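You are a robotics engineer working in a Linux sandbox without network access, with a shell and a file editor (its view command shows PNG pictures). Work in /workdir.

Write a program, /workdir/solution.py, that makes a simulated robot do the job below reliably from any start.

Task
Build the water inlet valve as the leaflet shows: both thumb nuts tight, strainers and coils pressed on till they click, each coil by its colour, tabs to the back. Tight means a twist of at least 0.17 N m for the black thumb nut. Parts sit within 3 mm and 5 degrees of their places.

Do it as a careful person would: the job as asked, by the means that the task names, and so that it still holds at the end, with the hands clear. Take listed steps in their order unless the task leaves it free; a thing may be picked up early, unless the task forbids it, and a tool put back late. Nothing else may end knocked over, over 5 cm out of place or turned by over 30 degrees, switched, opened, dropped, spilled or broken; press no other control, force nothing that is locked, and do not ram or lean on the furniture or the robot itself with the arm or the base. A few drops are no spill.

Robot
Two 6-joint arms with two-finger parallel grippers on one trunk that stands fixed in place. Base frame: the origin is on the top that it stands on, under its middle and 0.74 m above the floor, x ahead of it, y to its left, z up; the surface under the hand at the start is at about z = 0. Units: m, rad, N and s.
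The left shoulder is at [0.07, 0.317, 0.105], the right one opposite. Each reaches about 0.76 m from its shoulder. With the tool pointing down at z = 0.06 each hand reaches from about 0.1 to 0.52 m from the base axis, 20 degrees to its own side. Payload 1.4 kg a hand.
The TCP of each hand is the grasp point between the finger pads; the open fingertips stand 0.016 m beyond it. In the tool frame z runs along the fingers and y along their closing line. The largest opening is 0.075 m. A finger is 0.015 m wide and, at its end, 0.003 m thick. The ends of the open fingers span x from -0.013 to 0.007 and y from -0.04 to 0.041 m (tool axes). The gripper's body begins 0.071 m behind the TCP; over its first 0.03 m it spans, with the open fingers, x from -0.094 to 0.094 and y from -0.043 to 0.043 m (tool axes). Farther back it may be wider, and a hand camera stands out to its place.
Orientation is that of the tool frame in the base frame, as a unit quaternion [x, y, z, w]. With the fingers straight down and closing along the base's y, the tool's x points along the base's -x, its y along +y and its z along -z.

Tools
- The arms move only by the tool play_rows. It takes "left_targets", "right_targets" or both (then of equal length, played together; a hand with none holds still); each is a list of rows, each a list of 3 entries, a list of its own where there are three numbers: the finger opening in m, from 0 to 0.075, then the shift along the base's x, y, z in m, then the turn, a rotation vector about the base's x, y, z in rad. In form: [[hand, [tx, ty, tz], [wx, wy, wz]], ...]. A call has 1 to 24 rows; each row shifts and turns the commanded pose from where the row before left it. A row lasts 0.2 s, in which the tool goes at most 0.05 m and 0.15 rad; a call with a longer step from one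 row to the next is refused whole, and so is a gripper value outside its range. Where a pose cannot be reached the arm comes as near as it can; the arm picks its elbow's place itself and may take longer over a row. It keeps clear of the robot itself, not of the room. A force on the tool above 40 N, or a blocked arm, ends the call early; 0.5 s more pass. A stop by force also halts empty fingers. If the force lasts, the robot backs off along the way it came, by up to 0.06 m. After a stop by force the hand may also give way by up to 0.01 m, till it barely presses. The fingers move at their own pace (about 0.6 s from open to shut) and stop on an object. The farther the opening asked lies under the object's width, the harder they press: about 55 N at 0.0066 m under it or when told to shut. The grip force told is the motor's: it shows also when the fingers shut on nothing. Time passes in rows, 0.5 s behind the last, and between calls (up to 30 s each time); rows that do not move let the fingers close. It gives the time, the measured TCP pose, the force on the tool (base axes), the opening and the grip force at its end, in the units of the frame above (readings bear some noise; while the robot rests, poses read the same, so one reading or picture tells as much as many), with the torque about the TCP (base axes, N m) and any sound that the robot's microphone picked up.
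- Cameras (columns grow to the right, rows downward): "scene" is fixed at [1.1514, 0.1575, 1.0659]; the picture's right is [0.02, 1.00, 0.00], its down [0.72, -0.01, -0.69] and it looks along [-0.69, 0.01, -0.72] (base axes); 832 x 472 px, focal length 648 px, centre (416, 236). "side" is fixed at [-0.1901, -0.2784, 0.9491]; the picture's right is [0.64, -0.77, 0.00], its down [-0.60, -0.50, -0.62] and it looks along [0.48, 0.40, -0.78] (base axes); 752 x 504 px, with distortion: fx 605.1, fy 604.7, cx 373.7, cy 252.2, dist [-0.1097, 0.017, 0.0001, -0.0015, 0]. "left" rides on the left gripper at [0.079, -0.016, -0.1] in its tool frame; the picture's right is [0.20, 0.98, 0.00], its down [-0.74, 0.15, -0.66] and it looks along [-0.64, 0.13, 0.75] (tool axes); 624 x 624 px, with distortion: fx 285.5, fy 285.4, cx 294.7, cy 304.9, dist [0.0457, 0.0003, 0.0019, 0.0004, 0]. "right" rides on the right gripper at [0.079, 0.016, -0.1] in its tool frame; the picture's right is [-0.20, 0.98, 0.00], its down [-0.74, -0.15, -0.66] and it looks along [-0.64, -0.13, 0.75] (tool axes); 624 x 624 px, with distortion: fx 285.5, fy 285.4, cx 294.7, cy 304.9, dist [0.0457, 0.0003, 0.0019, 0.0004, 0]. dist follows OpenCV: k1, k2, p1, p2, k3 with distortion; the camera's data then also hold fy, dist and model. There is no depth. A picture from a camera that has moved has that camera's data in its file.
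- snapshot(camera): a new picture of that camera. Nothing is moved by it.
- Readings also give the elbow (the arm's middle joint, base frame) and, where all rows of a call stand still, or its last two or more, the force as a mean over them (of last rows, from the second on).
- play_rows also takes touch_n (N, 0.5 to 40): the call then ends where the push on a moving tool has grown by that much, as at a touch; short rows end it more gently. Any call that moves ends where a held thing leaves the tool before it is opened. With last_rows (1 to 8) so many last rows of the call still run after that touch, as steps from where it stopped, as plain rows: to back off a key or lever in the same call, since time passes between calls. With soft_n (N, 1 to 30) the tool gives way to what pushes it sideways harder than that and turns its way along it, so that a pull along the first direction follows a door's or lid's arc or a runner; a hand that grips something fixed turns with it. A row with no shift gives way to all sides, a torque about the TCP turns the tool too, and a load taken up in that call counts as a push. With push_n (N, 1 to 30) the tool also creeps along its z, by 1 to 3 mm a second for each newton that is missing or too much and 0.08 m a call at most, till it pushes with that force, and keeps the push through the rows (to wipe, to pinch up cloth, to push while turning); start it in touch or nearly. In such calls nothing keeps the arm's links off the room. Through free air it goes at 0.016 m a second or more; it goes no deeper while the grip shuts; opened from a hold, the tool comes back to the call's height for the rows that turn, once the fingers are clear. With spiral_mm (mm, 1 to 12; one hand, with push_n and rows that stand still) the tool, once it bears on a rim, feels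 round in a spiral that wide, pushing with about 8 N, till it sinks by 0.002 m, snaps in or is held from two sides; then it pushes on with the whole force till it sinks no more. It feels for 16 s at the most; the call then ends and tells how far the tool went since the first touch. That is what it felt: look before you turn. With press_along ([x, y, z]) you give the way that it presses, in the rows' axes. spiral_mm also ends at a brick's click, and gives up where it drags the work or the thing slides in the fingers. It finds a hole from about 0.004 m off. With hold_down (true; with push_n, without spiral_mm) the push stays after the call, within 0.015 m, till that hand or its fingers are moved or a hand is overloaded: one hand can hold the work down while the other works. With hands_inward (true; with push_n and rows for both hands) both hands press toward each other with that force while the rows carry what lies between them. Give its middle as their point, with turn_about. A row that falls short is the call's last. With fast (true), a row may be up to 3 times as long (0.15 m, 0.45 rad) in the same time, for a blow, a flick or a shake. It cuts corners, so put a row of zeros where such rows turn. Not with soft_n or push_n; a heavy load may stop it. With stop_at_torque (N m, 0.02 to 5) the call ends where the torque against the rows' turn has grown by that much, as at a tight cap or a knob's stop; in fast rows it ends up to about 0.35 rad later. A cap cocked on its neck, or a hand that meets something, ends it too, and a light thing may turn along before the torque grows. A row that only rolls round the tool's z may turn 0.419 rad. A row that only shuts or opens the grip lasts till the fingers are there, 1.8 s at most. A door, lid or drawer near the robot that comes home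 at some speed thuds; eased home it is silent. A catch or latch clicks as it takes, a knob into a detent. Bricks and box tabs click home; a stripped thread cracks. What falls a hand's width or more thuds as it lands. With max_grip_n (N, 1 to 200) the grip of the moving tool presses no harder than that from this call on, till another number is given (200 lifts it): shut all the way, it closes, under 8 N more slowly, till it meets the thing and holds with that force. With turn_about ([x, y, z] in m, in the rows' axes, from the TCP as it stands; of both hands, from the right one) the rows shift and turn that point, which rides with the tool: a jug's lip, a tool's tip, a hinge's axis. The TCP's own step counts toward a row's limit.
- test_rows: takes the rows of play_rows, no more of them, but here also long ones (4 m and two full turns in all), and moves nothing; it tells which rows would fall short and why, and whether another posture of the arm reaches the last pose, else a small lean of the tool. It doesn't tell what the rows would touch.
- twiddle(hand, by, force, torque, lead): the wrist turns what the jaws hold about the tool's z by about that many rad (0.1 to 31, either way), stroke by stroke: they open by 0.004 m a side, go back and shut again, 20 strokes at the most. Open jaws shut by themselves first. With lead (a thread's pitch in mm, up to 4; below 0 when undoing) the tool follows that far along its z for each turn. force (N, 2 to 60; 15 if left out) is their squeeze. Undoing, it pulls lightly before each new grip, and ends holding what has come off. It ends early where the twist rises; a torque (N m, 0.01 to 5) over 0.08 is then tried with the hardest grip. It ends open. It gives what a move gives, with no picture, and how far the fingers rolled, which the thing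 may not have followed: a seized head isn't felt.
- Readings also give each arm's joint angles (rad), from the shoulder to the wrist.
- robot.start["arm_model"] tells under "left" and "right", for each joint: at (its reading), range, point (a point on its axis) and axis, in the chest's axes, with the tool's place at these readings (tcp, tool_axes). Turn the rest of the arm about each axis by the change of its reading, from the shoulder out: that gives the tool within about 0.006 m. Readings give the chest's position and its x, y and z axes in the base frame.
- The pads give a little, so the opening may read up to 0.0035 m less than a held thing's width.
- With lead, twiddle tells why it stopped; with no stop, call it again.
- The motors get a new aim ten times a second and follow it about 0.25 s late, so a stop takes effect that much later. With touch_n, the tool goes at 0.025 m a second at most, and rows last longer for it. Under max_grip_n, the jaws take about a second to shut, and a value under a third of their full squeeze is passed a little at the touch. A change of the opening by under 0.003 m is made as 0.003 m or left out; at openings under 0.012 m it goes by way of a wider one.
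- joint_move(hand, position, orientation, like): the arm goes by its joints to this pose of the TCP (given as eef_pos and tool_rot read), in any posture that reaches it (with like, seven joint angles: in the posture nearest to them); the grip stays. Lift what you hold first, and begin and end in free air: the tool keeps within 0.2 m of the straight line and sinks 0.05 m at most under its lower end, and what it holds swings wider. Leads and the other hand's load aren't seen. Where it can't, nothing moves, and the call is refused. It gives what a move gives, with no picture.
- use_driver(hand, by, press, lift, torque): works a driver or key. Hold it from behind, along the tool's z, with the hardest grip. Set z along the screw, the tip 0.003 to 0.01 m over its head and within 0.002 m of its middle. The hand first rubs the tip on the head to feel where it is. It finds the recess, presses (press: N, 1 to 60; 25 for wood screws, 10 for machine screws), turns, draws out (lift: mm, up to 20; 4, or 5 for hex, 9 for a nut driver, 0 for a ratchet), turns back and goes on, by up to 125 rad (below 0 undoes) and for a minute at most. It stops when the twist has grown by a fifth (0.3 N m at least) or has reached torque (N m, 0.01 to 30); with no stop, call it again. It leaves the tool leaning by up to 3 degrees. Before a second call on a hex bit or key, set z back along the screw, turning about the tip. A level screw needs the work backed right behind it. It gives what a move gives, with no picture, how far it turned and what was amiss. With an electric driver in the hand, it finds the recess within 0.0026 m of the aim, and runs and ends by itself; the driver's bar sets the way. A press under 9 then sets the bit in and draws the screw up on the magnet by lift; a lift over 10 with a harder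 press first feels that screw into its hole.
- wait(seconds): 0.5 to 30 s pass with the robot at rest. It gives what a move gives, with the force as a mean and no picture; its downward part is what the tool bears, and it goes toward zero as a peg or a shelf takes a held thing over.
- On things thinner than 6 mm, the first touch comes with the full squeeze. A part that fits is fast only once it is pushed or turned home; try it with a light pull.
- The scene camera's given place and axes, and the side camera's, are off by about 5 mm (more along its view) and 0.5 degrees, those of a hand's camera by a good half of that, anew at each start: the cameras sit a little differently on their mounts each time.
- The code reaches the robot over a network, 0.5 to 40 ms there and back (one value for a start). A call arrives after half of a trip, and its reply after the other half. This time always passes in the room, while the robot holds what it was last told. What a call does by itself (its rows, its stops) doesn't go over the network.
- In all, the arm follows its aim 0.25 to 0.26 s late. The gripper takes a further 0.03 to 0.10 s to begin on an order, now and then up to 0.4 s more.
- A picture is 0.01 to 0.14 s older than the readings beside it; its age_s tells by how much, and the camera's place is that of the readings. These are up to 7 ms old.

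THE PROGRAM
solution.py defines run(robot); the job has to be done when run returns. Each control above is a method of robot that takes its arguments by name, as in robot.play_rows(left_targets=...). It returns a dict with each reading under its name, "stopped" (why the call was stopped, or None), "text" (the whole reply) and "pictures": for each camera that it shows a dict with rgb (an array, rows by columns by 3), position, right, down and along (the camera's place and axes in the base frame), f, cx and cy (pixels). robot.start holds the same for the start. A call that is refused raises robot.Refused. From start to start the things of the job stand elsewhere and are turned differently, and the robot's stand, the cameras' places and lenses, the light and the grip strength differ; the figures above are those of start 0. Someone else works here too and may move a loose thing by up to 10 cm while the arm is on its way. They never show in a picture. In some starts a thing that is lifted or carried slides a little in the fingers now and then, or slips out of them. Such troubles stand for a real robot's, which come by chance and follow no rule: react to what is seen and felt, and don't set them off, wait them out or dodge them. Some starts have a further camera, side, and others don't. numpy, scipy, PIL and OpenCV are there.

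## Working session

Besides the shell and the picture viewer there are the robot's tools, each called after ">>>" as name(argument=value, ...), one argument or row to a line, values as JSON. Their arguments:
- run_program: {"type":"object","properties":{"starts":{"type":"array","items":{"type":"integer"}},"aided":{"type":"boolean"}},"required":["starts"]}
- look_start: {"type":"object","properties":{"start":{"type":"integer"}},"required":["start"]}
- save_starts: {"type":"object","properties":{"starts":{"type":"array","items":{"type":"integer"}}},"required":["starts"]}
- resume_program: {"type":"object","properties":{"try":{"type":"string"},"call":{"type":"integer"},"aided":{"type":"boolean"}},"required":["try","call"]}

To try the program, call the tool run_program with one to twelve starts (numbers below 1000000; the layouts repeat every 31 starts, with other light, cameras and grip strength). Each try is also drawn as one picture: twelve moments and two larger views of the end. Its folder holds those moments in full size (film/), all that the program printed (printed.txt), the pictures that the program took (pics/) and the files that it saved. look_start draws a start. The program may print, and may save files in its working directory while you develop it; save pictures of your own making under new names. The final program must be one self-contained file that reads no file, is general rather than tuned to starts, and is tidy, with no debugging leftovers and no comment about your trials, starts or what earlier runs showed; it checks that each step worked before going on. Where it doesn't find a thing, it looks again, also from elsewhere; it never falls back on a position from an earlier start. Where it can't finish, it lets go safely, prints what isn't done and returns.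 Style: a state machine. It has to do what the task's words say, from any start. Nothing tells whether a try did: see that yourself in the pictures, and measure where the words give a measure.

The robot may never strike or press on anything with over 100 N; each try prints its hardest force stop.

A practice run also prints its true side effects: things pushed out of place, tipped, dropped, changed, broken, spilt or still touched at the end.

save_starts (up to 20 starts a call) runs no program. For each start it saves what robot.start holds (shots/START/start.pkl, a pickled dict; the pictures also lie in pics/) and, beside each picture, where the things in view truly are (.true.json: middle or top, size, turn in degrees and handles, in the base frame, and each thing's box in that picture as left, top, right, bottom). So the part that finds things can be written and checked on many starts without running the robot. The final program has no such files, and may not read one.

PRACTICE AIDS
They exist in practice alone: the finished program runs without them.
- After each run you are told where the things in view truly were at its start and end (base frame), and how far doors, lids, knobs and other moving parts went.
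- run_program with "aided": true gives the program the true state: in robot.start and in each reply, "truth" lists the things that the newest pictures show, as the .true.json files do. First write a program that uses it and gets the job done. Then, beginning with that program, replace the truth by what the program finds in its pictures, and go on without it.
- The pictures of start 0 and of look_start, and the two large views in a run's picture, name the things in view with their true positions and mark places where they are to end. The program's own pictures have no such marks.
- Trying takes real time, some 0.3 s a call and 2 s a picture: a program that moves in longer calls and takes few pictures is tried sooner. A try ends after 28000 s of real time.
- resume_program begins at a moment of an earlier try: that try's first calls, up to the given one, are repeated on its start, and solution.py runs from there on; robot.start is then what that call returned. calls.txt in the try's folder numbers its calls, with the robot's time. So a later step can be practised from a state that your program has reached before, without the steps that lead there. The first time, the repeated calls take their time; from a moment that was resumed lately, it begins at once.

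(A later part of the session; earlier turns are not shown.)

```bash
cd /workdir && cat src/h_job.py dev.py
```

```text
# ------------------------------------------------------------------------------ the state machine

class Job:
    """Each state is a method that does its bit and returns the next state."""

    PATIENCE = 8  # setbacks that one step may have

    def __init__(self, robot):
        self.bench = Bench(robot)
        self.planner = Planner(self.bench)
        self.views = []
        self.seat = self.part = self.hand = self.fittings = self.place = self.rest = None
        self.setbacks = 0

    def run(self):
        state = self.wake
        while state is not None:
            try:
                state = state()
            except (Setback, self.bench.robot.Refused) as setback:
                print(f"Setback: {setback}.")
                self.setbacks += 1
                state = self.recover if self.setbacks <= self.PATIENCE else self.give_up

    # Getting to know the bench.

    def wake(self):
        bench = self.bench
        for arm in bench.arms:
            bench.calibrate_mount(arm, bench.robot.start["pictures"][arm.side])
            bench.park(arm)
        return self.survey

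    def survey(self):
        self.views = self.bench.survey()
        return self.calibrate

    def calibrate(self):
        bench = self.bench
        guess = find_valve(self.views, bench)
        bench.builder, bench.helper = sorted(bench.arms, key=lambda arm: apart(arm.base, guess[:3, 3]))
        bench.valve = None
        bench.valve = bench.calibrate_joints(bench.builder, guess)
        bench.calibrate_joints(bench.helper, bench.valve)
        for view in self.views:
            view.camera = view.arm.pose(view.joints) @ view.arm.mount
        bench.trays = find_trays(self.views, bench)
        bench.parts = find_parts(self.views, bench)
        return self.choose

    # One step of the leaflet.

    def choose(self):
        """Picks the next seat, a part for it and the way of that part: straight in, or by a stop."""
        bench, planner = self.bench, self.planner
        self.hand = self.part = self.place = None
        self.seat = next((seat for seat in bench.seats if not seat.done), None)
        if self.seat is None:
            return self.finish
        parts = [part for part in bench.parts if part.kind is self.seat.kind]
        if not parts:
            raise Setback(f"no {self.seat.kind.name} is to be seen")
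        self.fittings = planner.fittings(self.seat)
        for self.part in sorted(parts, key=lambda part: (len(part.spurned), apart(part.position, bench.builder.base))):
            grasp = planner.direct(self.part, self.fittings)
            if grasp is None:
                grasp = planner.any_grasp(self.part)
                self.place = grasp and planner.staging(grasp, self.part, self.fittings)
                if self.place is None:
                    continue
            self.hand = Hand(bench, grasp)
            return self.pick
        raise Setback(f"no {self.seat.kind.name} can be brought to its seat")

    def pick(self):
        self.hand.approach(self.part)
        self.part.spurned.append(self.hand.grasp)
        self.hand.take(self.part)
        self.bench.parts.remove(self.part)
        return self.insert if self.place is None else self.hand_over

    def hand_over(self):
        self.bench.parts.append(Part(self.seat.kind, self.hand.set_down(self.place)))
        return self.choose

    def insert(self):
        self.rest = self.hand.insert(self.seat, self.fittings[self.hand.grasp.heading][1])
        return {"lay": self.release, "press": self.press, "screw": self.screw}[self.seat.kind.fasten]

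    def press(self):
        if not self.hand.press():
            raise Setback(f"the {self.seat} does not click")
        return self.release

    def screw(self):
        self.hand.screw(self.rest)
        return self.release

    def release(self):
        self.hand.let_go()
        return self.check

    def check(self):
        if not self.bench.is_home(self.seat, self.bench.picture(self.hand.arm)):
            raise Setback(f"the {self.seat} does not sit right")
        self.seat.done, self.setbacks = True, 0
        return self.choose

    # Setbacks and endings.

    def recover(self):
        """Frees the hand and looks at how things stand."""
        bench, hand = self.bench, self.hand
        if bench.valve is None:
            return self.survey
        around = None
        if hand is not None:
            self.hand, around = None, hand.arm.pose()[:3, 3]
            hand.let_go()
        views = bench.survey(around)
        found = find_parts(views, bench)
        bench.parts = found + [part for part in bench.parts
                               if around is not None and apart(part.position, around) > 0.12
                               and all(apart(part.position, other.position) > 0.02 for other in found)]
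        return self.choose

    def give_up(self):
        return self.finish

    def finish(self):
        bench = self.bench
        if bench.active is not None:
            bench.park(bench.active)
        missing = [str(seat) for seat in bench.seats if not seat.done]
        print("Not done: " + ", ".join(missing) if missing else "The valve is built.")


def run(robot):
    Job(robot).run()
# ---- development harness
import pickle, time, traceback
np.set_printoptions(precision=2,suppress=True,linewidth=200)
import sys,os,resource; T0=time.time()
REC=[]; OUT=open('log.txt','w'); NPIC=[0]
def log(*a): print(*a,file=OUT,flush=True)
class Rec:
    def __init__(s,r): s.r=r; s.start=r.start; s.Refused=r.Refused; s.n=0; s.t=0; s.truth=r.start.get('truth',[]); REC.append(('start',{},r.start))
    def __getattr__(s,name):
        def call(**k):
            s.n+=1; rep=getattr(s.r,name)(**k); s.t=rep.get('t',s.t); c=dict(rep)
            if name=='snapshot':
                NPIC[0]+=1; s.truth=rep.get('truth',[]); c['pictures']={a:{**b,'rgb':cv2.imencode('.png',b['rgb'])[1]} for a,b in rep['pictures'].items()}
            elif name!='test_rows':
                extra=[l for l in rep['text'].split('\n') if not any(l.startswith(p) for p in('t:','left_','right_','chest','left joints allow','right joints allow','truth'))]
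                if extra or rep['stopped']: log(f'   [{s.n} t={s.t}] {name}',{a:b for a,b in k.items() if 'targets' not in a},rep['stopped'],extra)
            REC.append((name,k,c)); return rep
        return call
_fit=fit; FITS=[]; QUIET=[0]
def fit(view,shape,guess,spread,*a,**k):
    f=_fit(view,shape,guess,spread,*a,**k); d=difference(f.pose,guess)
    if QUIET[0]: return f
    name=next((k.name for k in KINDS if k.shape is shape),'valve' if len(shape.points)>300 else 'other')
    log(f'   fit#{NPIC[0]} {name} q={f.quality:.2f} n={f.count} at',f.pose[:3,3]*1e3,f'tilt {tilt_of(f.pose)/DEG:.1f} moved',d[:3]*1e3,d[3:]/DEG)
    FITS.append((NPIC[0],name,shape.outline(view,f.pose)[1].astype(np.float32),f.quality)); return f
_settle=Arm.settle
def settle(s,goal,*a,**k):
    n=s.robot.n; e0=difference(goal,s.pose()); ok=_settle(s,goal,*a,**k); e=difference(goal,s.pose())
    log(f'   settle {ok} calls={s.robot.n-n} from',e0[:3]*1e3,e0[3:]/DEG,'to',e[:3]*1e3,e[3:]/DEG); return ok
Arm.settle=settle
def finish(robot):
    pickle.dump((REC,FITS),open('rec.pkl','wb')); log('calls',robot.n,'pictures',NPIC[0],'t',robot.t,'cpu',time.process_time(),'wall',time.time()-T0,'MB',resource.getrusage(0).ru_maxrss//1024)
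NAMES={'black thumb nut':'thumb nut'}
def rel(R,b,name):
    v=[a for a in R.truth if a['name']=='valve body']
    if v: R.W=standing(v[0]['centre'][:2]+[0],v[0]['yaw']*DEG)
    if 'W' not in R.__dict__: return
    for a in R.truth:
        p=apply(inv(R.W),a['centre'])
        if NAMES.get(a['name'],a['name'])==name and abs(p[0])<.11 and abs(p[1])<.054: log('   truth',a['name'],p*1e3,'yaw',round(a['yaw']-yaw_of(R.W)/DEG),'tilt',a.get('tilt'))
def trace(cls,name,after=None):
    f=getattr(cls,name)
    def g(s,*a,**k):
        try: r=f(s,*a,**k)
        except Setback as e:
            if not hasattr(e,'told'): e.told=1; log(f'SETBACK in {name}: {e} [call {RR[0].n} pic {NPIC[0]}]')
            raise
        if after: after(s,r,*a)
        return r
    g.__name__=name; setattr(cls,name,g)
RR=[None]
def _chosen(j,r):
    if j.hand: g=j.hand.grasp; log('=====',j.seat,'call',RR[0].n,'t',RR[0].t,'wall',round(time.time()-T0),g.arm.side,'part',j.part.position*1e3,f'heading {g.heading/DEG:.0f} lean {g.lean} cost {g.cost:.2f}','place',None if j.place is None else (j.place[:2,3]*1e3,round(yaw_of(j.place)/DEG)))
def _radial(h,v): o=h.arm.outward(h.foot()[:3,3]); return np.array([o,np.cross(UP,o),UP])@v
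trace(Job,'choose',_chosen)
for n_ in('pick','hand_over','insert','press','screw','release','recover','survey','calibrate'): trace(Job,n_)
trace(Job,'check',lambda j,r:rel(RR[0],j.bench,j.seat.kind.name))
trace(Hand,'take',lambda h,r,*a:log(' TAKEN gap',h.arm.gap,'held',h.held[:3,3]*1e3,'tilt %.1f'%(tilt_of(h.foot())/DEG)))
trace(Hand,'align',lambda h,m,*a:log(' ALIGNED',_radial(h,(h.foot()-m)[:3,3])*1e3,difference(h.foot(),m)[3:]/DEG,'call',RR[0].n))
trace(Hand,'enter',lambda h,r,m:log(' ENTER',r,_radial(h,(h.foot()-m)[:3,3])*1e3,'F',h.arm.force))
trace(Hand,'lower',lambda h,r,*a:log(' LOWER short %.1f'%(r*1e3),'F',h.arm.force))
trace(Hand,'bear',lambda h,r,F,*a:log(' BEAR',F,r,'z %.1f'%(h.foot()[2,3]*1e3),'F',h.arm.force))
trace(Hand,'swing_limit',lambda h,r,*a:log(' LIMIT %.2f'%r))
trace(Hand,'regrip',lambda h,r,*a:log(' REGRIP',h.arm.gap,'z %.1f'%((h.arm.pose()[2,3]-TIP)*1e3)))
trace(Hand,'tighten',lambda h,r,ax,*a:log(' TIGHTEN',r,'swing %.2f'%h.swing(ax)))
trace(Bench,'calibrate_joints',lambda b,r,a,*k:log('CALIBRATED',a.side,a.offset/DEG,a.stand[:3,3]*1e3,r[:3,3]*1e3))
trace(Bench,'survey',lambda b,r,*a:log('SURVEYED',NPIC[0],len(r)))
def quiet(name):
    f=globals()[name]
    def g(*a,**k):
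        QUIET[0]+=1
        try: r=f(*a,**k)
        finally: QUIET[0]-=1
        if name=='find_parts': log('PARTS',[(p.kind.name,np.round(p.position*1e3).tolist(),round(yaw_of(p.pose)/DEG)) for p in r])
        if name=='find_trays': log('TRAYS',[(np.round(T[:2,3]*1e3).tolist(),round(yaw_of(T)/DEG)) for T in r])
        return r
    globals()[name]=g
for n_ in('find_parts','find_trays','find_valve'): quiet(n_)
def run(robot):
    R=RR[0]=Rec(robot)
    try: experiment(R) if 'experiment' in globals() else Job(R).run()
    except Exception: log(traceback.format_exc()); print(traceback.format_exc()[-300:])
    finish(R)
Job.PATIENCE=3
```

```bash
cd /workdir && cat src/c_vision.py src/d_models.py
```

```text
# ------------------------------------------------------------------------ pictures and outlines

class View:
    """A picture, its lens, where the camera stood and which pixels the gripper hides."""

    def __init__(self, picture):
        self.rgb = np.asarray(picture["rgb"])
        self.image = cv2.GaussianBlur(self.rgb.astype(np.float32), (0, 0), 0.7)
        self.focal = np.array([picture["f"], picture.get("fy", picture["f"])])
        self.centre = np.array([picture["cx"], picture["cy"]]) - 0.5
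        self.dist = np.array(picture.get("dist", np.zeros(5)), float)
        axes = np.transpose([picture["right"], picture["down"], picture["along"]])
        self.camera = pose(Rotation.from_matrix(axes).as_matrix(), picture["position"])
        self.hidden = np.zeros(self.rgb.shape[:2], np.uint8)

    def project(self, points):
        p = apply(inv(self.camera), points)
        x, y = (np.clip(p[..., k] / np.maximum(p[..., 2], 1e-3), -1.8, 1.8) for k in (0, 1))
        k1, k2, p1, p2, k3 = self.dist
        r = x * x + y * y
        gain = 1 + r * (k1 + r * (k2 + r * k3))
        return np.stack([x * gain + 2 * p1 * x * y + p2 * (r + 2 * x * x),
                         y * gain + p1 * (r + 2 * y * y) + 2 * p2 * x * y], -1) * self.focal + self.centre

    def ray(self, pixel):
        """The direction in which a pixel looks."""
        lens = np.array([[self.focal[0], 0, self.centre[0]], [0, self.focal[1], self.centre[1]], [0, 0, 1]])
        flat = np.r_[cv2.undistortPoints(np.array(pixel, float).reshape(1, 1, 2), lens, self.dist).ravel(), 1]
        return self.camera[:3, :3] @ flat / np.linalg.norm(flat)

    def at_height(self, pixel, height):
        """The point at that height which a pixel shows."""
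        ray = self.ray(pixel)
        return self.camera[:3, 3] + ray * (height - self.camera[2, 3]) / min(ray[2], -1e-3)

    def sees(self, pixels):
        rows, columns = self.hidden.shape
        x, y = np.rint(pixels[..., 0]).astype(int), np.rint(pixels[..., 1]).astype(int)
        inside = (x >= 3) & (x < columns - 3) & (y >= 3) & (y < rows - 3)
        return inside & (self.hidden[np.clip(y, 0, rows - 1), np.clip(x, 0, columns - 1)] == 0)

    def sample(self, pixels):
        pixels = pixels.astype(np.float32)
        return cv2.remap(self.image, pixels[..., 0], pixels[..., 1], cv2.INTER_CUBIC,
                         borderMode=cv2.BORDER_REPLICATE)

    def hide(self, hulls, T):
        """Marks the pixels behind convex bodies, given by their corners in the frame T."""
        for corners in hulls:
            outline = cv2.convexHull(np.rint(self.project(apply(T, corners))).astype(np.int32))
            cv2.fillConvexPoly(self.hidden, outline, 1)
            cv2.polylines(self.hidden, [outline], True, 1, 5)


class Shape:
    """A thing's sharp edges, and the upright cylinders and boxes that it consists of."""

    def __init__(self):
        self.points, self.tangents = np.zeros((0, 3)), np.zeros((0, 3))
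        self.cylinders, self.boxes, self.walls = [], [], []

    def edge(self, points, tangents):
        self.points = np.vstack([self.points, points * MM])
        self.tangents = np.vstack([self.tangents, tangents])

    def circle(self, x, y, z, radius):
        count = int(10 + 1.8 * radius)
        angle = (np.arange(count) + 0.5) * 2 * np.pi / count
        cos, sin = np.cos(angle), np.sin(angle)
        self.edge(np.c_[x + radius * cos, y + radius * sin, z + 0 * cos], np.c_[-sin, cos, 0 * cos])

    def line(self, a, b, count):
        step = np.subtract(b, a).astype(float)
        self.edge(a + np.outer(np.arange(1, count + 1) / (count + 1), step),
                  np.tile(step / np.linalg.norm(step), (count, 1)))

    def rectangle(self, x0, x1, y0, y1, z, spacing=7):
        corners = [(x0, y0, z), (x1, y0, z), (x1, y1, z), (x0, y1, z), (x0, y0, z)]
        for a, b in zip(corners, corners[1:]):
            self.line(a, b, int(apart(a, b) / spacing) + 1)

    def cylinder(self, x, y, z0, z1, radius, bore=0.0, wall=0):
        """A solid; wall is the number of points on each of its two upright outlines."""
        self.cylinders.append(np.array([x, y, z0, z1, radius, bore]) * MM)
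        if wall:
            self.walls.append((self.cylinders[-1], wall))

    def box(self, x0, x1, y0, y1, z0, z1):
        self.boxes.append(np.array([[x0, y0, z0], [x1, y1, z1]]) * MM)

    def absorb(self, other, position):
        """Adds the solids of another shape that stands, unturned, at position."""
        x, y, z = position
        self.cylinders += [cylinder + [x, y, z, z, 0, 0] for cylinder in other.cylinders]
        self.boxes += [box + position for box in other.boxes]

    def amid(self, other, position):
        """The same edges, but hidden also by the solids of another shape that stands at position."""
        shape = Shape()
        shape.points, shape.tangents, shape.walls = self.points, self.tangents, self.walls
        shape.absorb(self, np.zeros(3))
        shape.absorb(other, position)
        return shape

    def squashed(self, direction, share):
        """The same shape with its edges drawn in along a direction."""
        shape = copy(self)
        shape.points = self.points - share * np.outer(self.points @ direction, direction)
        return shape

    def hulls(self):
        """The corners of each solid."""
        angle = np.arange(16) * np.pi / 8
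        hulls = [np.vstack([np.c_[x + r * np.cos(angle), y + r * np.sin(angle), z + 0 * angle] for z in (z0, z1)])
                 for x, y, z0, z1, r, _ in self.cylinders]
        return hulls + [np.array(np.meshgrid(*box.T)).reshape(3, -1).T for box in self.boxes]

    def distance(self, points):
        """From each point to the nearest solid; negative inside."""
        excesses = [np.maximum(low - points, points - high) for low, high in self.boxes]
        for x, y, z0, z1, radius, bore in self.cylinders:
            r = np.hypot(points[:, 0] - x, points[:, 1] - y)
            excesses.append(np.c_[np.maximum(r - radius, bore - r if bore else -1),
                                  np.maximum(z0 - points[:, 2], points[:, 2] - z1)])
        return np.min([np.linalg.norm(np.maximum(e, 0), axis=1) + np.minimum(e.max(1), 0) for e in excesses], 0)

    def hides(self, points, eye, skin=0.2 * MM):
        """Which points a solid hides from the eye."""
        way = eye - points
        way[np.abs(way) < 1e-9] = 1e-9
        level = (way[:, :2] ** 2).sum(1)
        hidden = np.zeros(len(points), bool)
        for x, y, z0, z1, radius, bore in self.cylinders:
            ends = (np.array([[z0 + skin], [z1 - skin]]) - points[:, 2]) / way[:, 2]
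            enter, leave = np.maximum(ends.min(0), 0), np.minimum(ends.max(0), 1)
            off = points[:, :2] - [x, y]
            nearest = np.clip(-(off * way[:, :2]).sum(1) / level, enter, leave)
            r = np.linalg.norm(off + np.array([nearest, enter, leave])[..., None] * way[:, :2], axis=2)
            hidden |= (leave > enter) & (r[0] < radius - skin) & (r[1:].max(0) > bore + skin)
        for low, high in self.boxes:
            ends = np.array([low + skin - points, high - skin - points]) / way
            hidden |= np.maximum(ends.min(0).max(1), 0) < np.minimum(ends.max(0).min(1), 1)
        return hidden

    def outline(self, view, T):
        """The edge points that the view shows: in the shape's frame, as pixels, and their normals."""
        eye = apply(inv(T), view.camera[:3, 3])
        points, tangents = [self.points], [self.tangents]
        for (x, y, z0, z1, radius, _), count in self.walls:
            toward = np.arctan2(eye[1] - y, eye[0] - x)
            spread = np.arccos(min(1.0, radius / apart(eye, (x, y))))
            z = np.linspace(z0, z1, count + 2)[1:-1]
            for angle in (toward - spread, toward + spread):
                points.append(np.c_[x + radius * np.cos(angle) + 0 * z, y + radius * np.sin(angle) + 0 * z, z])
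                tangents.append(np.tile(UP, (count, 1)))
        points, tangents = np.vstack(points), np.vstack(tangents)
        pixels = view.project(apply(T, points))
        along = view.project(apply(T, points + 1e-4 * tangents)) - pixels
        along /= np.linalg.norm(along, axis=1)[:, None] + 1e-12
        shown = view.sees(pixels) & ~self.hides(points, eye)
        return points[shown], pixels[shown], np.c_[-along[:, 1], along[:, 0]][shown]


def edge_profiles(view, pixels, normals, reach):
    """Offsets along the normals, in half pixels, with the step of colour at each of them."""
    offsets = np.arange(-reach - 1, reach + 1.01, 0.5)
    grid = pixels[:, None] + offsets[:, None] * normals[:, None]
    along = np.c_[normals[:, 1], -normals[:, 0]][:, None]
    colours = (view.sample(grid) + view.sample(grid + along) + view.sample(grid - along)) / 3
    return offsets[1:-1], colours[:, 2:] - colours[:, :-2]


def nearest_edges(view, pixels, normals, width):
    """How far along its normal each pixel's edge lies, and how distinct that edge is (0 to 1)."""
    offsets, steps = edge_profiles(view, pixels, normals, int(2.5 * width + 1))
    slope = np.linalg.norm(steps, axis=2) / np.sqrt(3)
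    inner = slope[:, 1:-1]
    peaks = (inner >= slope[:, :-2]) & (inner > slope[:, 2:])
    merit = np.where(peaks, inner / (inner + 6) * np.exp(-0.5 * (offsets[1:-1] / width) ** 2), 0)
    index, best = np.arange(len(slope)), merit.argmax(1)
    a, b, c = (slope[index, best + k] for k in range(3))
    offset = offsets[best + 1] + 0.5 * np.clip(0.5 * (a - c) / np.minimum(a - 2 * b + c, -1e-6), -0.5, 0.5)
    return offset, np.where(merit[index, best] > 0, b * b / (b * b + 25), 0)


@dataclass
class Fit:
    pose: np.ndarray
    quality: float  # the share of the outline that lies on edges
    count: int      # outline points in view


def fit(view, shape, guess, spread, pivot=(0, 0, 0), widths=(3, 2, 1.5, 1, 1), start=None):
    """Moves a shape onto the picture's edges.

    spread holds the doubts about guess: three turns about pivot and three shifts, in its own axes.
    """
    place = lambda x: stepped(guess @ pose(None, pivot), x) @ pose(None, np.negative(pivot))
    x = np.zeros(6) if start is None else start
    prior = np.asarray(spread, float) ** -2
    for width in widths:
        points, pixels, normals = shape.outline(view, place(x))
        if len(points) < 12:
            return Fit(guess, 0.0, len(points))
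        offset, weight = nearest_edges(view, pixels, normals, width)
        J = np.stack([((view.project(apply(place(x + 1e-5 * e), points)) - pixels) * normals).sum(1) / 1e-5
                      for e in np.eye(6)], 1)
        change = np.zeros(6)
        for _ in range(4):
            w = 3 * weight / (1 + ((offset - J @ change) / (0.4 * width)) ** 2)
            change = np.linalg.solve(J.T @ (J * w[:, None]) + np.diag(prior), J.T @ (w * offset) - prior * x)
        x = x + change
    return Fit(place(x), float((weight * (np.abs(offset - J @ change) < 0.8)).mean()), len(points))


def edge_maps(image, blur):
    """Eight pictures that tell how clear an edge across each of eight directions is."""
    gx, gy = cv2.Sobel(image, -1, 1, 0) / 8, cv2.Sobel(image, -1, 0, 1) / 8
    mean = np.full((1, 3), 1 / 3, np.float32)
    xx, xy, yy = (cv2.transform(product, mean) for product in (gx * gx, gx * gy, gy * gy))
    scale = (np.sqrt(xx + yy) + 4) ** 2
    maps = []
    for angle in np.arange(8, dtype=np.float32) * np.float32(np.pi / 8):
        cos, sin = np.cos(angle), np.sin(angle)
        share = np.maximum(cos * cos * xx + 2 * cos * sin * xy + sin * sin * yy, 0) / scale
        maps.append(cv2.GaussianBlur(share * np.sqrt(share), (0, 0), blur))
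    return maps


def direction_bins(normals):
    return np.rint(np.arctan2(normals[:, 1], normals[:, 0]) * 8 / np.pi).astype(int) % 8


@lru_cache(maxsize=1)
def padded_edge_maps(view):
    return [np.pad(edges * (view.hidden == 0), 80) for edges in edge_maps(view.image, 1.5)]


def best_shift(view, pixels, normals, reach):
    """The shift of an outline, up to reach pixels, that lays it best on edges, and its score."""
    maps, total = padded_edge_maps(view), np.zeros((2 * reach + 1, 2 * reach + 1), np.float32)
    for (x, y), k in zip(np.rint(pixels).astype(int) + 80 - reach, direction_bins(normals)):
        total += maps[k][y:y + 2 * reach + 1, x:x + 2 * reach + 1]
    y, x = np.unravel_index(total.argmax(), total.shape)
    return np.array([x, y]) - reach, total.max() / (len(pixels) + 10)


def snap(view, shape, guesses, reach):
    """The guess, shifted level, whose outline lies best on edges; None if none is in view."""
    best, best_score = None, 0.0
    for guess in guesses:
        points, pixels, normals = shape.outline(view, guess)
        if len(points) < 12:
            continue
        shift, score = best_shift(view, pixels, normals, reach)
        if score > best_score:
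            middle = apply(guess, points.mean(0))
            moved = view.at_height(view.project(middle) + shift, middle[2]) - middle
            best, best_score = shifted(guess, moved), score
    return best


# ------------------------------------------------------------------------------------- shapes
# The valve's frame: x along the row of bowls from HOT to COLD, y toward the back, z up from the top.

BOWLS, POSTS, PORTS = (-46, 0, 46), (-88, 88), (-23, 23)
ROW, PORT_ROW = 15, -28.2


def valve_shape():
    shape = Shape()
    shape.box(-110, 110, -54, 54, 0, 10.8)
    shape.rectangle(-109.3, 109.3, -53.7, 53.7, 10.8)
    shape.rectangle(-66.2, 66.2, -53, -42.9, 11.1)
    shape.box(-71.8, 71.8, -8, 37.8, 10.8, 32)
    shape.rectangle(-71.8, 71.8, -8, 37.8, 32)
    for x in BOWLS:
        shape.cylinder(x, ROW, 32, 43, 21.6, 14.84)
        for z, radius in ((43, 21.6), (43, 14.84), (33, 3.7)):
            shape.circle(x, ROW, z, radius)
        shape.box(x - 6, x + 6, 37, 55, 17, 29)
    for x in PORTS:
        shape.cylinder(x, PORT_ROW, 10.8, 35.2, 13.27, 8.94)
        shape.circle(x, PORT_ROW, 35.2, 13.27)
        shape.circle(x, PORT_ROW, 35.2, 8.94)
    for x in POSTS:
        shape.cylinder(x, ROW, 10.8, 51, 6)
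        shape.cylinder(x, ROW, 51, 65, 2.3)
        for y in (-42, 42):
            shape.circle(np.sign(x) * 97.8, y, 11.5, 2.7)
    return shape


def tray_shape():
    """Its floor is left out of the solids, since things stand on it."""
    shape = Shape()
    shape.rectangle(-130, 130, -135, 135, 15, spacing=12)
    for side in (-1, 1):
        shape.box(126 * side - 6, 126 * side + 6, -137, 137, 0, 15)
        shape.box(-132, 132, 131 * side - 6, 131 * side + 6, 0, 15)
    return shape


def drum(shape, z0, z1, radius, bore=0.0, wall=3):
    """Adds a cylinder on the axis with all its outlines."""
    shape.cylinder(0, 0, z0, z1, radius, bore, wall)
    shape.circle(0, 0, z0, radius)
    shape.circle(0, 0, z1, radius)


def diaphragm_shape():
    shape = Shape()
    drum(shape, 0, 3.1, 14.5, wall=0)
    shape.cylinder(0, 0, 3.1, 11.5, 6.1, wall=3)
    shape.circle(0, 0, 3.1, 6.1)
    shape.cylinder(0, 0, 11.5, 13.5, 5.5)
    shape.circle(0, 0, 13.5, 5.5)
    return shape


def tube_shape():
    shape = Shape()
    drum(shape, 0, 13.9, 14.5)
    drum(shape, 13.9, 44.4, 5.95, wall=8)
    shape.cylinder(0, 0, 44.4, 46.1, 4.5)
    shape.circle(0, 0, 46.1, 4.5)
    return shape


def plate_shape():
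    shape = Shape()
    shape.box(-102, 102, -19, 19, 0, 4)
    shape.rectangle(-102, 102, -19, 19, 4)
    shape.rectangle(-102, 102, -19, 19, 0)
    for x in BOWLS + POSTS:
        shape.circle(x, 0, 4, 6.75 if x in BOWLS else 3.2)
    return shape


def nut_shape():
    shape = Shape()
    shape.cylinder(0, 0, 0, 4, 7)
    drum(shape, 4.1, 13, 12.1)
    shape.circle(0, 0, 13, 2.55)
    return shape


def strainer_shape():
    shape = Shape()
    shape.cylinder(0, 0, 0, 9.4, 8)
    drum(shape, 9.4, 17.5, 12.35)
    shape.circle(0, 0, 17.9, 9.07)
    return shape


def coil_shape():
    """The tabs point along y."""
    shape = Shape()
    drum(shape, 0, 28.7, 15.9, wall=6)
    shape.circle(0, 0, 29, 12)
    shape.circle(0, 0, 29, 6.25)
    shape.box(-8.5, 8.5, 12, 22.5, 8.3, 25.6)
    for z in (8.3, 25.6):
        shape.line((-8.5, 22.5, z), (8.5, 22.5, z), 6)
    for side in (-1, 1):
        shape.line((8.5 * side, 22.5, 8.3), (8.5 * side, 22.5, 25.6), 4)
        for z in (8.3, 25.6):
            shape.line((8.5 * side, 14, z), (8.5 * side, 22.5, z), 3)
        shape.box(4.5 * side - 3.1, 4.5 * side + 3.1, 22.5, 31, 16.6, 17.1)
        shape.line((1.4 * side, 31, 17.1), (7.6 * side, 31, 17.1), 3)
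        for x in (1.4, 7.6):
            shape.line((x * side, 22.5, 17.1), (x * side, 31, 17.1), 3)
    return shape


# The gripper, in the tool's frame.  Each cut across a finger: z, back x, front x, thickness.
FINGER_CUTS = np.array([(15.6, -4.8, 6.4, 2.5), (2.4, -16.5, 6.8, 4.5), (-12.8, -27.5, 7.2, 6.9),
                        (-27.4, -37.3, 7.5, 12.7), (-53.6, -55.0, 8.2, 23.0)])
TIP, OPEN = 15.6 * MM, 75 * MM


def finger_cut(cut, gap, side):
    z, back, front, thickness = cut
    return np.array([(x, side * (gap / MM / 2 + t), z) for x in (back, front) for t in (0, thickness)]) * MM


def gripper_hulls(gap):
    """Convex bodies that cover what a hand camera shows of its own gripper."""
    hulls = [np.vstack([finger_cut(a, gap, side), finger_cut(b, gap, side)])
             for side in (-1, 1) for a, b in zip(FINGER_CUTS, FINGER_CUTS[1:])]
    return hulls + [np.array(np.meshgrid((-90, 8), (-75, 75), (-110, -59))).reshape(3, -1).T * MM]


def finger_points(gap):
    """Points on the fingers' skin, for keeping them clear of things."""
    points = []
    for z in np.r_[np.arange(15.6, -30, -4), -38, -46, -53.6]:
        back, front, thickness = (np.interp(-z, -FINGER_CUTS[:, 0], FINGER_CUTS[:, k]) for k in (1, 2, 3))
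        points += [(x, side * (gap / MM / 2 + t), z) for side in (-1, 1) for t in (0, thickness)
                   for x in np.linspace(back, front, int((front - back) / 6) + 2)]
    return np.array(points) * MM


def finger_shape(gap):
    """The fingers' edges that the hand camera shows clearly."""
    shape = Shape()
    inner = [(5.37, 0, 15.63), (-4.82, 0, 15.58), (-16.55, 0, 2.43), (-37.31, 0, -27.4)]
    outer = [(5.37, 0, 15.63), (6.41, 2.42, 15.55), (7.21, 6.86, -12.76), (8.17, 22.96, -53.57)]
    for side in (-1, 1):
        for corners, counts in ((inner, (6, 12, 12)), (outer, (2, 14, 16))):
            corners = [(x, side * (gap / MM / 2 + t), z) for x, t, z in corners]
            for a, b, count in zip(corners, corners[1:], counts):
                shape.line(a, b, count)
    return shape


@dataclass(eq=False)
class Kind:
    """What there is to know about handling one kind of part."""
    name: str
    shape: Shape
    width: float         # between the fingers
    tips: float          # height of the fingertips over the part's foot while it is held
    top: float           # the part's height
    mouths: tuple        # heights of its foot over the table where it has to be in line to go on
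    seated: float        # and where it is home
    grips: tuple = None  # headings of the tool against the part; any, if it is round
    turns: tuple = None  # turns of the part against the valve that are right; any, if it is round
    fasten: str = "lay"  # "lay", "press" or "screw"
    slide: float = 0.0   # the last bit of the way, which it slides by itself or is screwed
    span: float = 0.0    # from its middle to its farthest hole

    def __post_init__(self):
        for length in ("width", "tips", "top", "mouths", "seated", "slide", "span"):
            setattr(self, length, np.multiply(getattr(self, length), MM))


ALL_ROUND = np.arange(24) * 15 * DEG
COIL_GRIPS = tuple((middle + aside) * DEG for middle in (-90, 90) for aside in (0, -15, 15, -28, 28))

DIAPHRAGM = Kind("diaphragm", diaphragm_shape(), 12.5, 6.0, 13.5, (43,), 33, slide=4.0)
TUBE = Kind("guide tube", tube_shape(), 12, 24, 46, (43,), 37)
PLATE = Kind("clamp plate", plate_shape(), 38, 0.5, 4, (83, 65), 51, (0, np.pi), (0, np.pi), span=88)
NUT = Kind("thumb nut", nut_shape(), 24.5, 4.5, 13, (65,), 55, fasten="screw", slide=4.0)
STRAINER = Kind("strainer", strainer_shape(), 24.5, 12.3, 18, (35.2,), 25.8, fasten="press")
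RED, WHITE, BLUE = COILS = [Kind(colour + " coil", coil_shape(), 32, 14.5, 29, (83,), 55, COIL_GRIPS, (0,), "press")
                            for colour in ("red", "white", "blue")]
KINDS = [DIAPHRAGM, TUBE, PLATE, NUT, STRAINER] + COILS
VALVE, TRAY = valve_shape(), tray_shape()
TRAY_FLOOR = 4 * MM

# The leaflet's steps in their order: which part goes where.
LEAFLET = ([(DIAPHRAGM, x, ROW) for x in BOWLS] + [(TUBE, x, ROW) for x in BOWLS] + [(PLATE, 0, ROW)]
           + [(NUT, x, ROW) for x in POSTS] + [(STRAINER, x, PORT_ROW) for x in PORTS]
           + [(coil, x, ROW) for coil, x in zip(COILS, BOWLS)])
```

```bash
cd /workdir && cat src/e_search.py src/f_bench.py
```

```text
# ------------------------------------------------------------------------------ finding things

TABLE = np.array([[-0.02, -0.76], [0.465, 0.76]])  # where things may stand; the leaflet is beyond it


class Overhead:
    """A view's edges, redrawn as from straight above with a pixel to the millimetre."""

    LEVEL, HALF = 15 * MM, 300

    def __init__(self, view):
        self.view, self.eye = view, view.camera[:3, 3]
        grid = np.mgrid[-self.HALF:self.HALF, -self.HALF:self.HALF, 0:1][..., 0].transpose(1, 2, 0) * MM
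        points = grid + [*self.eye[:2], self.LEVEL]
        pixels = view.project(points)
        seen = view.sees(pixels) & ((points - self.eye) @ view.camera[:3, 2] > 0.05)
        seen = cv2.erode(seen.astype(np.float32), np.ones((3, 3)))
        maps = [edges * seen for edges in edge_maps(view.sample(pixels), 0.9)] + [seen]
        self.maps = [np.rint(255 * image).astype(np.uint8) for image in maps]

    def layer(self, height, corner, size, cell):
        """The edge maps, and last what is seen at all, on a level grid at that height."""
        gain = (self.eye[2] - self.LEVEL) / (self.eye[2] - height) / MM
        row, column = (corner - self.eye[:2]) * gain + self.HALF
        warp = np.array([[cell * gain, 0, column], [0, cell * gain, row]])
        spread = np.ones((2 * int(cell / MM / 1.5) + 1,) * 2)
        return np.array([cv2.warpAffine(cv2.dilate(image, spread), warp, (int(size[1]), int(size[0])),
                                        flags=cv2.INTER_LINEAR | cv2.WARP_INVERSE_MAP)
                         for image in self.maps], np.float32) / 255


def seek(overheads, shape, yaws, cell, floor=0.0, least=0.0, count=12):
    """Where the edges that a shape shows from above lie best on those seen: (score, pose), the best first."""
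    shown = ~shape.hides(shape.points, UP)
    points, tangents = shape.points[shown], shape.tangents[shown]
    eyes = np.array([overhead.eye[:2] for overhead in overheads])
    corner = np.maximum(eyes.min(0) - 0.27, TABLE[0])
    rows, columns = size = ((np.minimum(eyes.max(0) + 0.27, TABLE[1]) - corner) / cell).astype(int)
    pad = int(np.linalg.norm(points[:, :2], axis=1).max() / cell) + 2
    heights = np.round(points[:, 2] / cell) * cell
    layers = {}
    for height in set(heights):
        total = sum(overhead.layer(height + floor, corner - pad * cell, size + 2 * pad, cell) for overhead in overheads)
        layers[height] = total[:8] / np.maximum(total[8], 1)
    votes = np.zeros((len(yaws), rows, columns), np.float32)
    for vote, yaw in zip(votes, yaws):
        turn = rot(UP * yaw).T
        steps = np.rint((points @ turn)[:, :2] / cell).astype(int) + pad
        for (i, j), k, height in zip(steps, direction_bins((tangents @ turn)[:, :2] * [1, -1]), heights):
            vote += layers[height][k, i:i + rows, j:j + columns]
    best, found = votes.max(0) / len(points), []
    while len(found) < count and best.max() > least:
        i, j = np.unravel_index(best.argmax(), best.shape)
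        found.append((best[i, j], standing([*(corner + cell * np.array([i, j])), floor], yaws[votes[:, i, j].argmax()])))
        cv2.circle(best, (int(j), int(i)), max(pad, int(0.02 / cell)), 0, -1)
    return found


def overheads(views):
    return [Overhead(view) for view in views]


def over_valve(bench, point, margin=0.0):
    return bool((np.abs(apply(inv(bench.valve), point)[:2]) < np.array([0.11, 0.054]) + margin).all())


def find_valve(views, bench):
    """Where the valve stands, as far as a camera that may point a little aside can tell."""
    candidates = [(score, guess, overhead.view) for overhead in overheads(views)
                  for score, guess in seek([overhead], bench.assembly(), np.arange(72) * 5 * DEG, 4 * MM, count=1)]
    for _, guess, view in sorted(candidates, key=lambda candidate: -candidate[0])[:3]:
        if bench.lock_valve(view, guess) is not None:
            return guess
    raise Setback("the valve is not to be seen")


def find_trays(views, bench):
    rim = np.array([(x, y, 0) for x in np.arange(-0.12, 0.121, 0.02) for y in np.arange(-0.12, 0.121, 0.02)])
    found = seek(overheads(views), TRAY, np.arange(90) * 2 * DEG, 2.5 * MM, least=0.15, count=6)
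    return [T for _, T in found if not any(over_valve(bench, point) for point in apply(T, rim))][:2]


def ring_colour(view, shape, T, height, radius):
    """The colour of a level circle, given in millimetres, on a shape."""
    points = np.c_[radius * np.cos(ALL_ROUND), radius * np.sin(ALL_ROUND), height + 0 * ALL_ROUND] * MM
    pixels = view.project(apply(T, points))
    shown = view.sees(pixels) & ~shape.hides(points, apply(inv(T), view.camera[:3, 3]))
    return np.median(view.sample(pixels[None])[0][shown], 0) + 1 if shown.any() else np.full(3, np.nan)


def recognise(view, kind, T):
    """Which kind of part the colours tell of, where the outline of that kind was found; or None."""
    colour = lambda height, radius: ring_colour(view, kind.shape, T, height, radius)
    grey = lambda rgb: np.ptp(rgb) < 0.25 * rgb.max()
    if kind is DIAPHRAGM:
        right = colour(13.5, 2.5).min() > 1.9 * colour(3.1, 11).max()
    elif kind is TUBE:
        collar = colour(13.9, 11)
        right = grey(collar) and collar.mean() > 0.7 * colour(0, 23).mean()
    elif kind is NUT:
        head = colour(13, 7.5)
        right = grey(head) and head.mean() < 0.8 * colour(0, 23).mean()
    elif kind is STRAINER:
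        red, green, blue = colour(17.5, 10.8)
        right = green > red + 25 and green > blue + 12
    elif kind in COILS:
        red, green, blue = band = colour(28.7, 14)
        if not colour(29, 2.5).mean() < 0.65 * colour(29, 9).mean():
            return None
        return RED if red > blue + 35 else BLUE if blue > red + 45 else WHITE if band.mean() > colour(0, 26).mean() else None
    else:
        holes = [[ring_colour(view, kind.shape, stepped(T, [0, 0, 0, x * MM, 0, 0]), 4, radius).mean()
                  for radius in (2, 11)] for x in BOWLS]
        right = sum(hole < 0.85 * face for hole, face in holes) >= 2
    return kind if right else None


def identify(view, kind, guess):
    """A part of that shape near the guess: (how well it is seen, its kind, its pose), or None."""
    turns = ALL_ROUND if kind in COILS else (0,)
    guess = snap(view, kind.shape, [stepped(guess, [0, 0, turn, 0, 0, 0]) for turn in turns], 8 if kind is PLATE else 3)
    if guess is None:
        return None
    doubt = [0.7 * DEG, 0.7 * DEG, 1e-4 if kind.grips is None else 10 * DEG, 3 * MM, 3 * MM, 2 * MM]
    found = fit(view, kind.shape, guess, doubt, widths=(3, 2, 1.5, 1, 1) if kind is PLATE else (2, 1.5, 1, 1))
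    kind = recognise(view, kind, found.pose) if found.quality > 0.55 else None
    if kind is None:
        return None
    corners = apply(found.pose, np.vstack(kind.shape.hulls()))
    around = np.vstack([corners, 2 * found.pose[:3, 3] * [1, 1, 0] + corners * [-1, -1, 1]])
    slant = apart(view.camera[:3, 3], found.pose[:3, 3]) / view.camera[2, 3]
    return found.quality + 0.8 * (view.sees(view.project(around)).mean() - 1) - 0.1 * slant, kind, found.pose


def find_parts(views, bench):
    """The upright loose parts that the views show."""
    tops = overheads(views)
    plates = [(PLATE, guess) for floor in (2 * MM, 16 * MM)
              for _, guess in seek(tops, PLATE.shape, np.arange(90) * 2 * DEG, 2 * MM, floor, 0.22, 3)]
    sightings = []
    for top in tops:
        guesses = [(kind, guess) for kind in (DIAPHRAGM, TUBE, NUT, STRAINER, RED)
                   for _, guess in seek([top], kind.shape, [0], MM, 3 * MM, 0.16)]
        sightings += [identify(top.view, kind, guess) for kind, guess in guesses + plates
                      if not over_valve(bench, guess[:3, 3], 5 * MM)]
    parts = []
    for merit, kind, T in sorted(filter(None, sightings), key=lambda sighting: -sighting[0]):
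        wanted = sum(seat.kind is kind and not seat.done for seat in bench.seats)
        if (merit > 0.45 and sum(part.kind is kind for part in parts) < wanted
                and all(part.kind.shape.distance(apply(inv(part.pose), [T[:3, 3]]))[0] > 10 * MM for part in parts)):
            parts.append(Part(kind, T))
    return parts
# ------------------------------------------------------------------ what is known about the bench

@dataclass(eq=False)
class Part:
    """A loose part where it was last seen."""
    kind: Kind
    pose: np.ndarray
    spurned: list = field(default_factory=list)  # grasps that did not work on it

    @property
    def position(self):
        return self.pose[:3, 3]

    @property
    def upright(self):
        return standing(self.position, yaw_of(self.pose))


@dataclass(eq=False)
class Seat:
    """A place on the valve for one part."""
    kind: Kind
    position: np.ndarray
    done: bool = False
    setbacks: int = 0

    def pose(self, turn=0.0, height=None):
        """The part's pose in the valve's frame: home, or with its foot at that height."""
        return standing([*self.position[:2], self.position[2] if height is None else height], turn)

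    def __str__(self):
        return f"{self.kind.name} at {self.position[0] / MM:+.0f} mm"


class Bench:
    """The arms, the valve and the loose parts, and the looking that keeps them up to date."""

    TRAVEL = 0.135  # height of the TCP at which an empty hand clears everything

    def __init__(self, robot):
        self.robot = robot
        self.arms = [Arm(robot, side) for side in ("left", "right")]
        self.builder = self.helper = self.active = None
        self.chance = np.random.default_rng(0)
        self.valve = None
        self.parts, self.trays = [], []
        self.seats = [Seat(kind, np.array([x * MM, y * MM, kind.seated])) for kind, x, y in LEAFLET]

    def assembly(self, also=None):
        """The valve's shape with all that has been put on it, and also with that seat's part."""
        shape = VALVE
        for seat in self.seats:
            if seat.done or seat is also:
                shape = shape.amid(seat.kind.shape, seat.position)
        return shape

    def clearance(self, points, but=None):
        """The least distance from the points to the valve, the trays' rims and the loose parts."""
        middle = points.mean(0)
        reach = np.linalg.norm(points - middle, axis=1).max() + 0.05
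        things = [(self.assembly(), self.valve, 0.13)] + [(TRAY, T, 0.19) for T in self.trays]
        things += [(p.kind.shape, p.pose, p.kind.span + 0.03) for p in self.parts if p is not but]
        return min([shape.distance(apply(inv(T), points)).min() for shape, T, size in things
                    if apart(T[:3, 3], middle) < reach + size], default=1.0)

    def on_tray(self, point, margin=0.0):
        return any(np.abs(apply(inv(T), point)[:2]).max() < 0.135 + margin for T in self.trays)

    # Moving about.

    def park(self, arm):
        azimuth = np.sign(arm.base[1]) * 0.6
        position = arm.base + 0.27 * np.array([np.cos(azimuth), np.sin(azimuth), 0]) + UP * 0.15
        arm.anchor()
        arm.follow(arm.route(arm.q, arm.reaching(pose(pointing_down(azimuth, 0.1), position)), self.TRAVEL))
        self.active = None

    def make_room(self, arm):
        """Only one arm at a time is away from its parking place."""
        if self.active not in (None, arm):
            self.park(self.active)

    def travel(self, arm, goal, height=TRAVEL):
        """Goes up, across and down, and comes to rest for a picture."""
        self.make_room(arm)
        self.active = arm
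        arm.anchor()
        if not arm.follow(arm.route(arm.q, goal, height), still=3):
            raise Setback(f"the {arm.side} arm was stopped on its way")

    # Pictures.

    def picture(self, arm):
        view = View(self.robot.snapshot(camera=arm.side)["pictures"][arm.side])
        view.arm, view.joints, view.tool = arm, arm.link, arm.pose()
        view.camera = view.tool @ arm.mount
        view.hide(gripper_hulls(arm.gap), view.tool)
        return view

    def viewpoints(self, arm, spots):
        """A few arm postures, others each time, from which the camera shows all the spots."""
        probe = View(self.robot.start["pictures"][arm.side])
        probe.camera = arm.mount
        probe.hide(gripper_hulls(OPEN), np.eye(4))
        around = spots + 0.022 * np.array([[1, 0, 0], [-1, 0, 0], [0, 1, 0], [0, -1, 0]])[:, None]
        options = []
        for azimuth in np.arange(-1.6, 1.6, 0.16) + self.chance.uniform(0, 0.16):
            for radius, height, lean in ((0.19, 0.15, -0.1), (0.25, 0.18, 0.02), (0.33, 0.18, 0.2)):
                for turn in (-1.3, -0.65, 0, 0.65, 1.3):
                    position = arm.base + [radius * np.cos(azimuth), radius * np.sin(azimuth), height]
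                    tool = pose(pointing_down(azimuth + turn, lean), position)
                    q = arm.joints_for(tool) if apart(position, (0, 0)) > 0.19 else None
                    if q is not None and arm.chain.margin(q) > 0.05:
                        probe.camera = tool @ arm.mount
                        rays = spots - probe.camera[:3, 3]
                        steep = np.hypot(rays[:, 0], rays[:, 1]) < -1.15 * rays[:, 2]
                        options.append((azimuth, q, steep & probe.sees(probe.project(around)).all(0)))
        chosen, unseen = [], np.ones(len(spots), bool)
        while options:
            azimuth, q, shown = options.pop(np.argmax([(shown & unseen).sum() for _, _, shown in options]))
            if (shown & unseen).sum() <= len(spots) / 500:
                break
            if arm.allows(arm.route(arm.q, q, self.TRAVEL), OPEN):
                chosen.append((azimuth, q))
                unseen &= ~shown
        return [q for _, q in sorted(chosen, key=lambda entry: entry[0] * -np.sign(arm.base[1]))]

    def survey(self, around=None, radius=0.14):
        """Pictures of all that the arms can reach, or of the ground near one point."""
        spots = np.mgrid[0:0.461:0.02, -0.75:0.751:0.02, 0.015:1].reshape(3, -1).T
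        if around is not None:
            spots = spots[np.linalg.norm(spots[:, :2] - around[:2], axis=1) < radius]
        distances = np.array([np.linalg.norm(spots - arm.base, axis=1) for arm in self.arms])
        views = []
        for arm, distance in zip(self.arms, distances):
            own = spots[(distance == distances.min(0)) & (distance > 0.075) & (distance < 0.47)]
            if len(own):
                self.make_room(arm)
                arm.opening = OPEN
                for q in self.viewpoints(arm, own):
                    self.travel(arm, q)
                    views.append(self.picture(arm))
        return views

    def calibrate_mount(self, arm, picture):
        """Finds from the fingers' outline how the camera truly sits on the gripper."""
        view, shape = View(picture), finger_shape(arm.gap)
        tool = arm.read_pose
        _, pixels, normals = shape.outline(view, tool)
        shift = best_shift(view, pixels, normals, 14)[0] / view.focal * 0.13
        mount = inv(tool) @ view.camera
        found = fit(view, shape, tool, [0.004] * 3 + [2 * MM] * 3, mount[:3, 3], (5, 4, 3, 2, 2, 1.5, 1, 1),
                    np.r_[0, 0, 0, mount[:3, :2] @ shift])
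        arm.mount = arm.fingers_mount = inv(found.pose) @ view.camera if found.quality > 0.5 else mount
        return found.quality > 0.5

    def lock_valve(self, view, guess, also=None):
        """The valve's pose as this view shows it, or None.  If it isn't near the guess, the camera
        may point some degrees aside, so the outline is sought all round."""
        shape, eye = self.assembly(also), view.camera[:3, 3]
        doubt = np.array([1 * DEG] * 3 + [4 * MM] * 3)
        found = fit(view, shape, guess, doubt, widths=(4, 3, 2, 1.5, 1, 1))
        if found.quality > 0.7 and found.count > 60:
            return found.pose
        options = []
        for turn in (-8, -4, 0, 4, 8):
            for farther in (-0.06, 0, 0.06):
                start = shifted(stepped(guess, [0, 0, turn * DEG, 0, 0, 0]), (guess[:3, 3] - eye) * farther)
                points, pixels, normals = shape.outline(view, start)
                if len(points) > 60:
                    shift, score = best_shift(view, pixels, normals, 60)
                    swing = rot(np.cross(view.ray(pixels.mean(0)), view.ray(pixels.mean(0) + shift)))
                    options.append((score, pose(swing, eye - swing @ eye) @ start))
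        for _, start in sorted(options, key=lambda option: -option[0])[:5]:
            other = fit(view, shape, start, 4 * doubt, widths=(5, 4, 4, 3, 3, 2, 2, 1.5, 1, 1))
            if other.quality > found.quality and other.count > 60:
                found = other
            if found.quality > 0.75:
                break
        return found.pose if found.quality > 0.58 and found.count > 60 else None

    def follow_valve(self, view, also=None):
        """The valve's pose as this view shows it; it is also noted as where the valve now stands."""
        valve = self.lock_valve(view, self.valve, also)
        if valve is None:
            raise Setback("the valve is not where it was")
        self.valve = standing([*valve[:2, 3], 0], yaw_of(valve))
        return valve

    def is_home(self, seat, view):
        """Whether the view shows the part in its seat."""
        shape = seat.kind.shape.amid(self.assembly(), -seat.position)
        home = self.follow_valve(view, seat) @ seat.pose()
        doubt = [1.5 * DEG, 1.5 * DEG, 1e-4 if seat.kind.grips is None else 5 * DEG, MM, MM, 3 * MM]
        found = fit(view, shape, home, doubt, widths=(3, 2, 2, 1.5, 1, 1))
        error = difference(found.pose, home)
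        return found.quality > 0.45 and np.linalg.norm(error[:3]) < 2.6 * MM and np.linalg.norm(error[3:]) < 4.5 * DEG

    def valve_viewpoints(self, arm, target):
        """Arm postures, well apart from each other, from which the camera shows the target."""
        toward = arm.azimuth(target)
        probe = View(self.robot.start["pictures"][arm.side])
        found = []
        for radius in (0.21, 0.27, 0.33, 0.39):
            for aside in (-0.7, -0.35, 0, 0.35, 0.7):
                for turn in (-1.4, -0.9, -0.45, 0, 0.45, 0.9, 1.4):
                    for height, lean in ((0.125, 0.0), (0.17, 0.2), (0.15, 0.4), (0.2, 0.55)):
                        azimuth = toward + aside
                        position = arm.base + [radius * np.cos(azimuth), radius * np.sin(azimuth), height]
                        tool = pose(pointing_down(azimuth + turn, lean), position)
                        probe.camera = tool @ arm.mount
                        column, row = probe.project(target)
                        if 0.17 < position[0] < 0.37 and 140 < column < 460 and 100 < row < 270:
                            q = arm.joints_for(tool)
                            if q is not None and arm.chain.margin(q) > 0.05:
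                                found.append((apart(probe.camera[:3, 3], target) + 0.1 * lean, q))
        chosen = [q for _, q in sorted(found, key=lambda entry: entry[0])[:1]]
        while found and len(chosen) < 8:
            novelty = lambda entry: min(np.linalg.norm((entry[1] - q) * [2, 2, 1, 1, 1, 0.7]) for q in chosen) - entry[0]
            chosen.append(max(found, key=novelty)[1])
        return chosen

    def calibrate_joints(self, arm, guess):
        """Finds the joints' offsets from views of the valve, which lies flat and still; gives its pose."""
        sightings = []
        for count, q in enumerate(self.valve_viewpoints(arm, guess[:3, 3] + UP * 0.03)):
            self.travel(arm, q)
            view = self.picture(arm)
            seen = self.lock_valve(view, guess)
            if seen is None:
                if count > 1 and not sightings:
                    break
                continue
            sightings.append((arm.link + arm.FLEX * arm.chain.gravity(arm.link), inv(view.camera) @ seen))
            guess, misfit = self.solve_offsets(arm, sightings, seen)
            if misfit > 5:
                sightings = sightings[-1:]
                guess, _ = self.solve_offsets(arm, sightings, seen)
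            if len(sightings) == 5:
                break
        if len(sightings) < 2:
            raise Setback(f"the {arm.side} camera does not find the valve")
        if self.valve is not None:
            arm.stand = self.valve @ inv(guess) @ arm.stand
        return guess

    @staticmethod
    def solve_offsets(arm, sightings, guess):
        """Sets the arm's offsets and the camera's turn about the fingers; gives the valve's pose
        and the worst misfit in pixels."""
        marks = np.array([(x, y, z) for x in (-90, 90) for y, z in ((-50, 10), (15, 45), (50, 10))]) * MM

        def pixels(valve):
            p = apply(valve, marks)
            return 285 * p[:, :2] / p[:, 2:]

        def mount(x):
            return pose(rot(x[10:]), -UP * 10 * MM) @ shifted(arm.fingers_mount, UP * 10 * MM)

        def misfits(x):
            valve = standing(x[6:9], x[9])
            return np.array([pixels(inv(arm.chain.pose(q + x[:6]) @ mount(x)) @ valve) - pixels(seen)
                             for q, seen in sightings])

        prior = np.r_[1e3, [25] * 5, 0, 0, 700, 0, [170] * 3]
        x = least_squares(lambda x: np.r_[0.6 * misfits(x).ravel(), prior * x],
                          np.r_[arm.offset, guess[:2, 3], 0, yaw_of(guess), 0, 0, 0], max_nfev=10).x
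        arm.offset, arm.stand, arm.mount = x[:6], pose(None, -UP * x[8]), mount(x)
        return standing([x[6], x[7], 0], x[9]), np.abs(misfits(x)).max()
```

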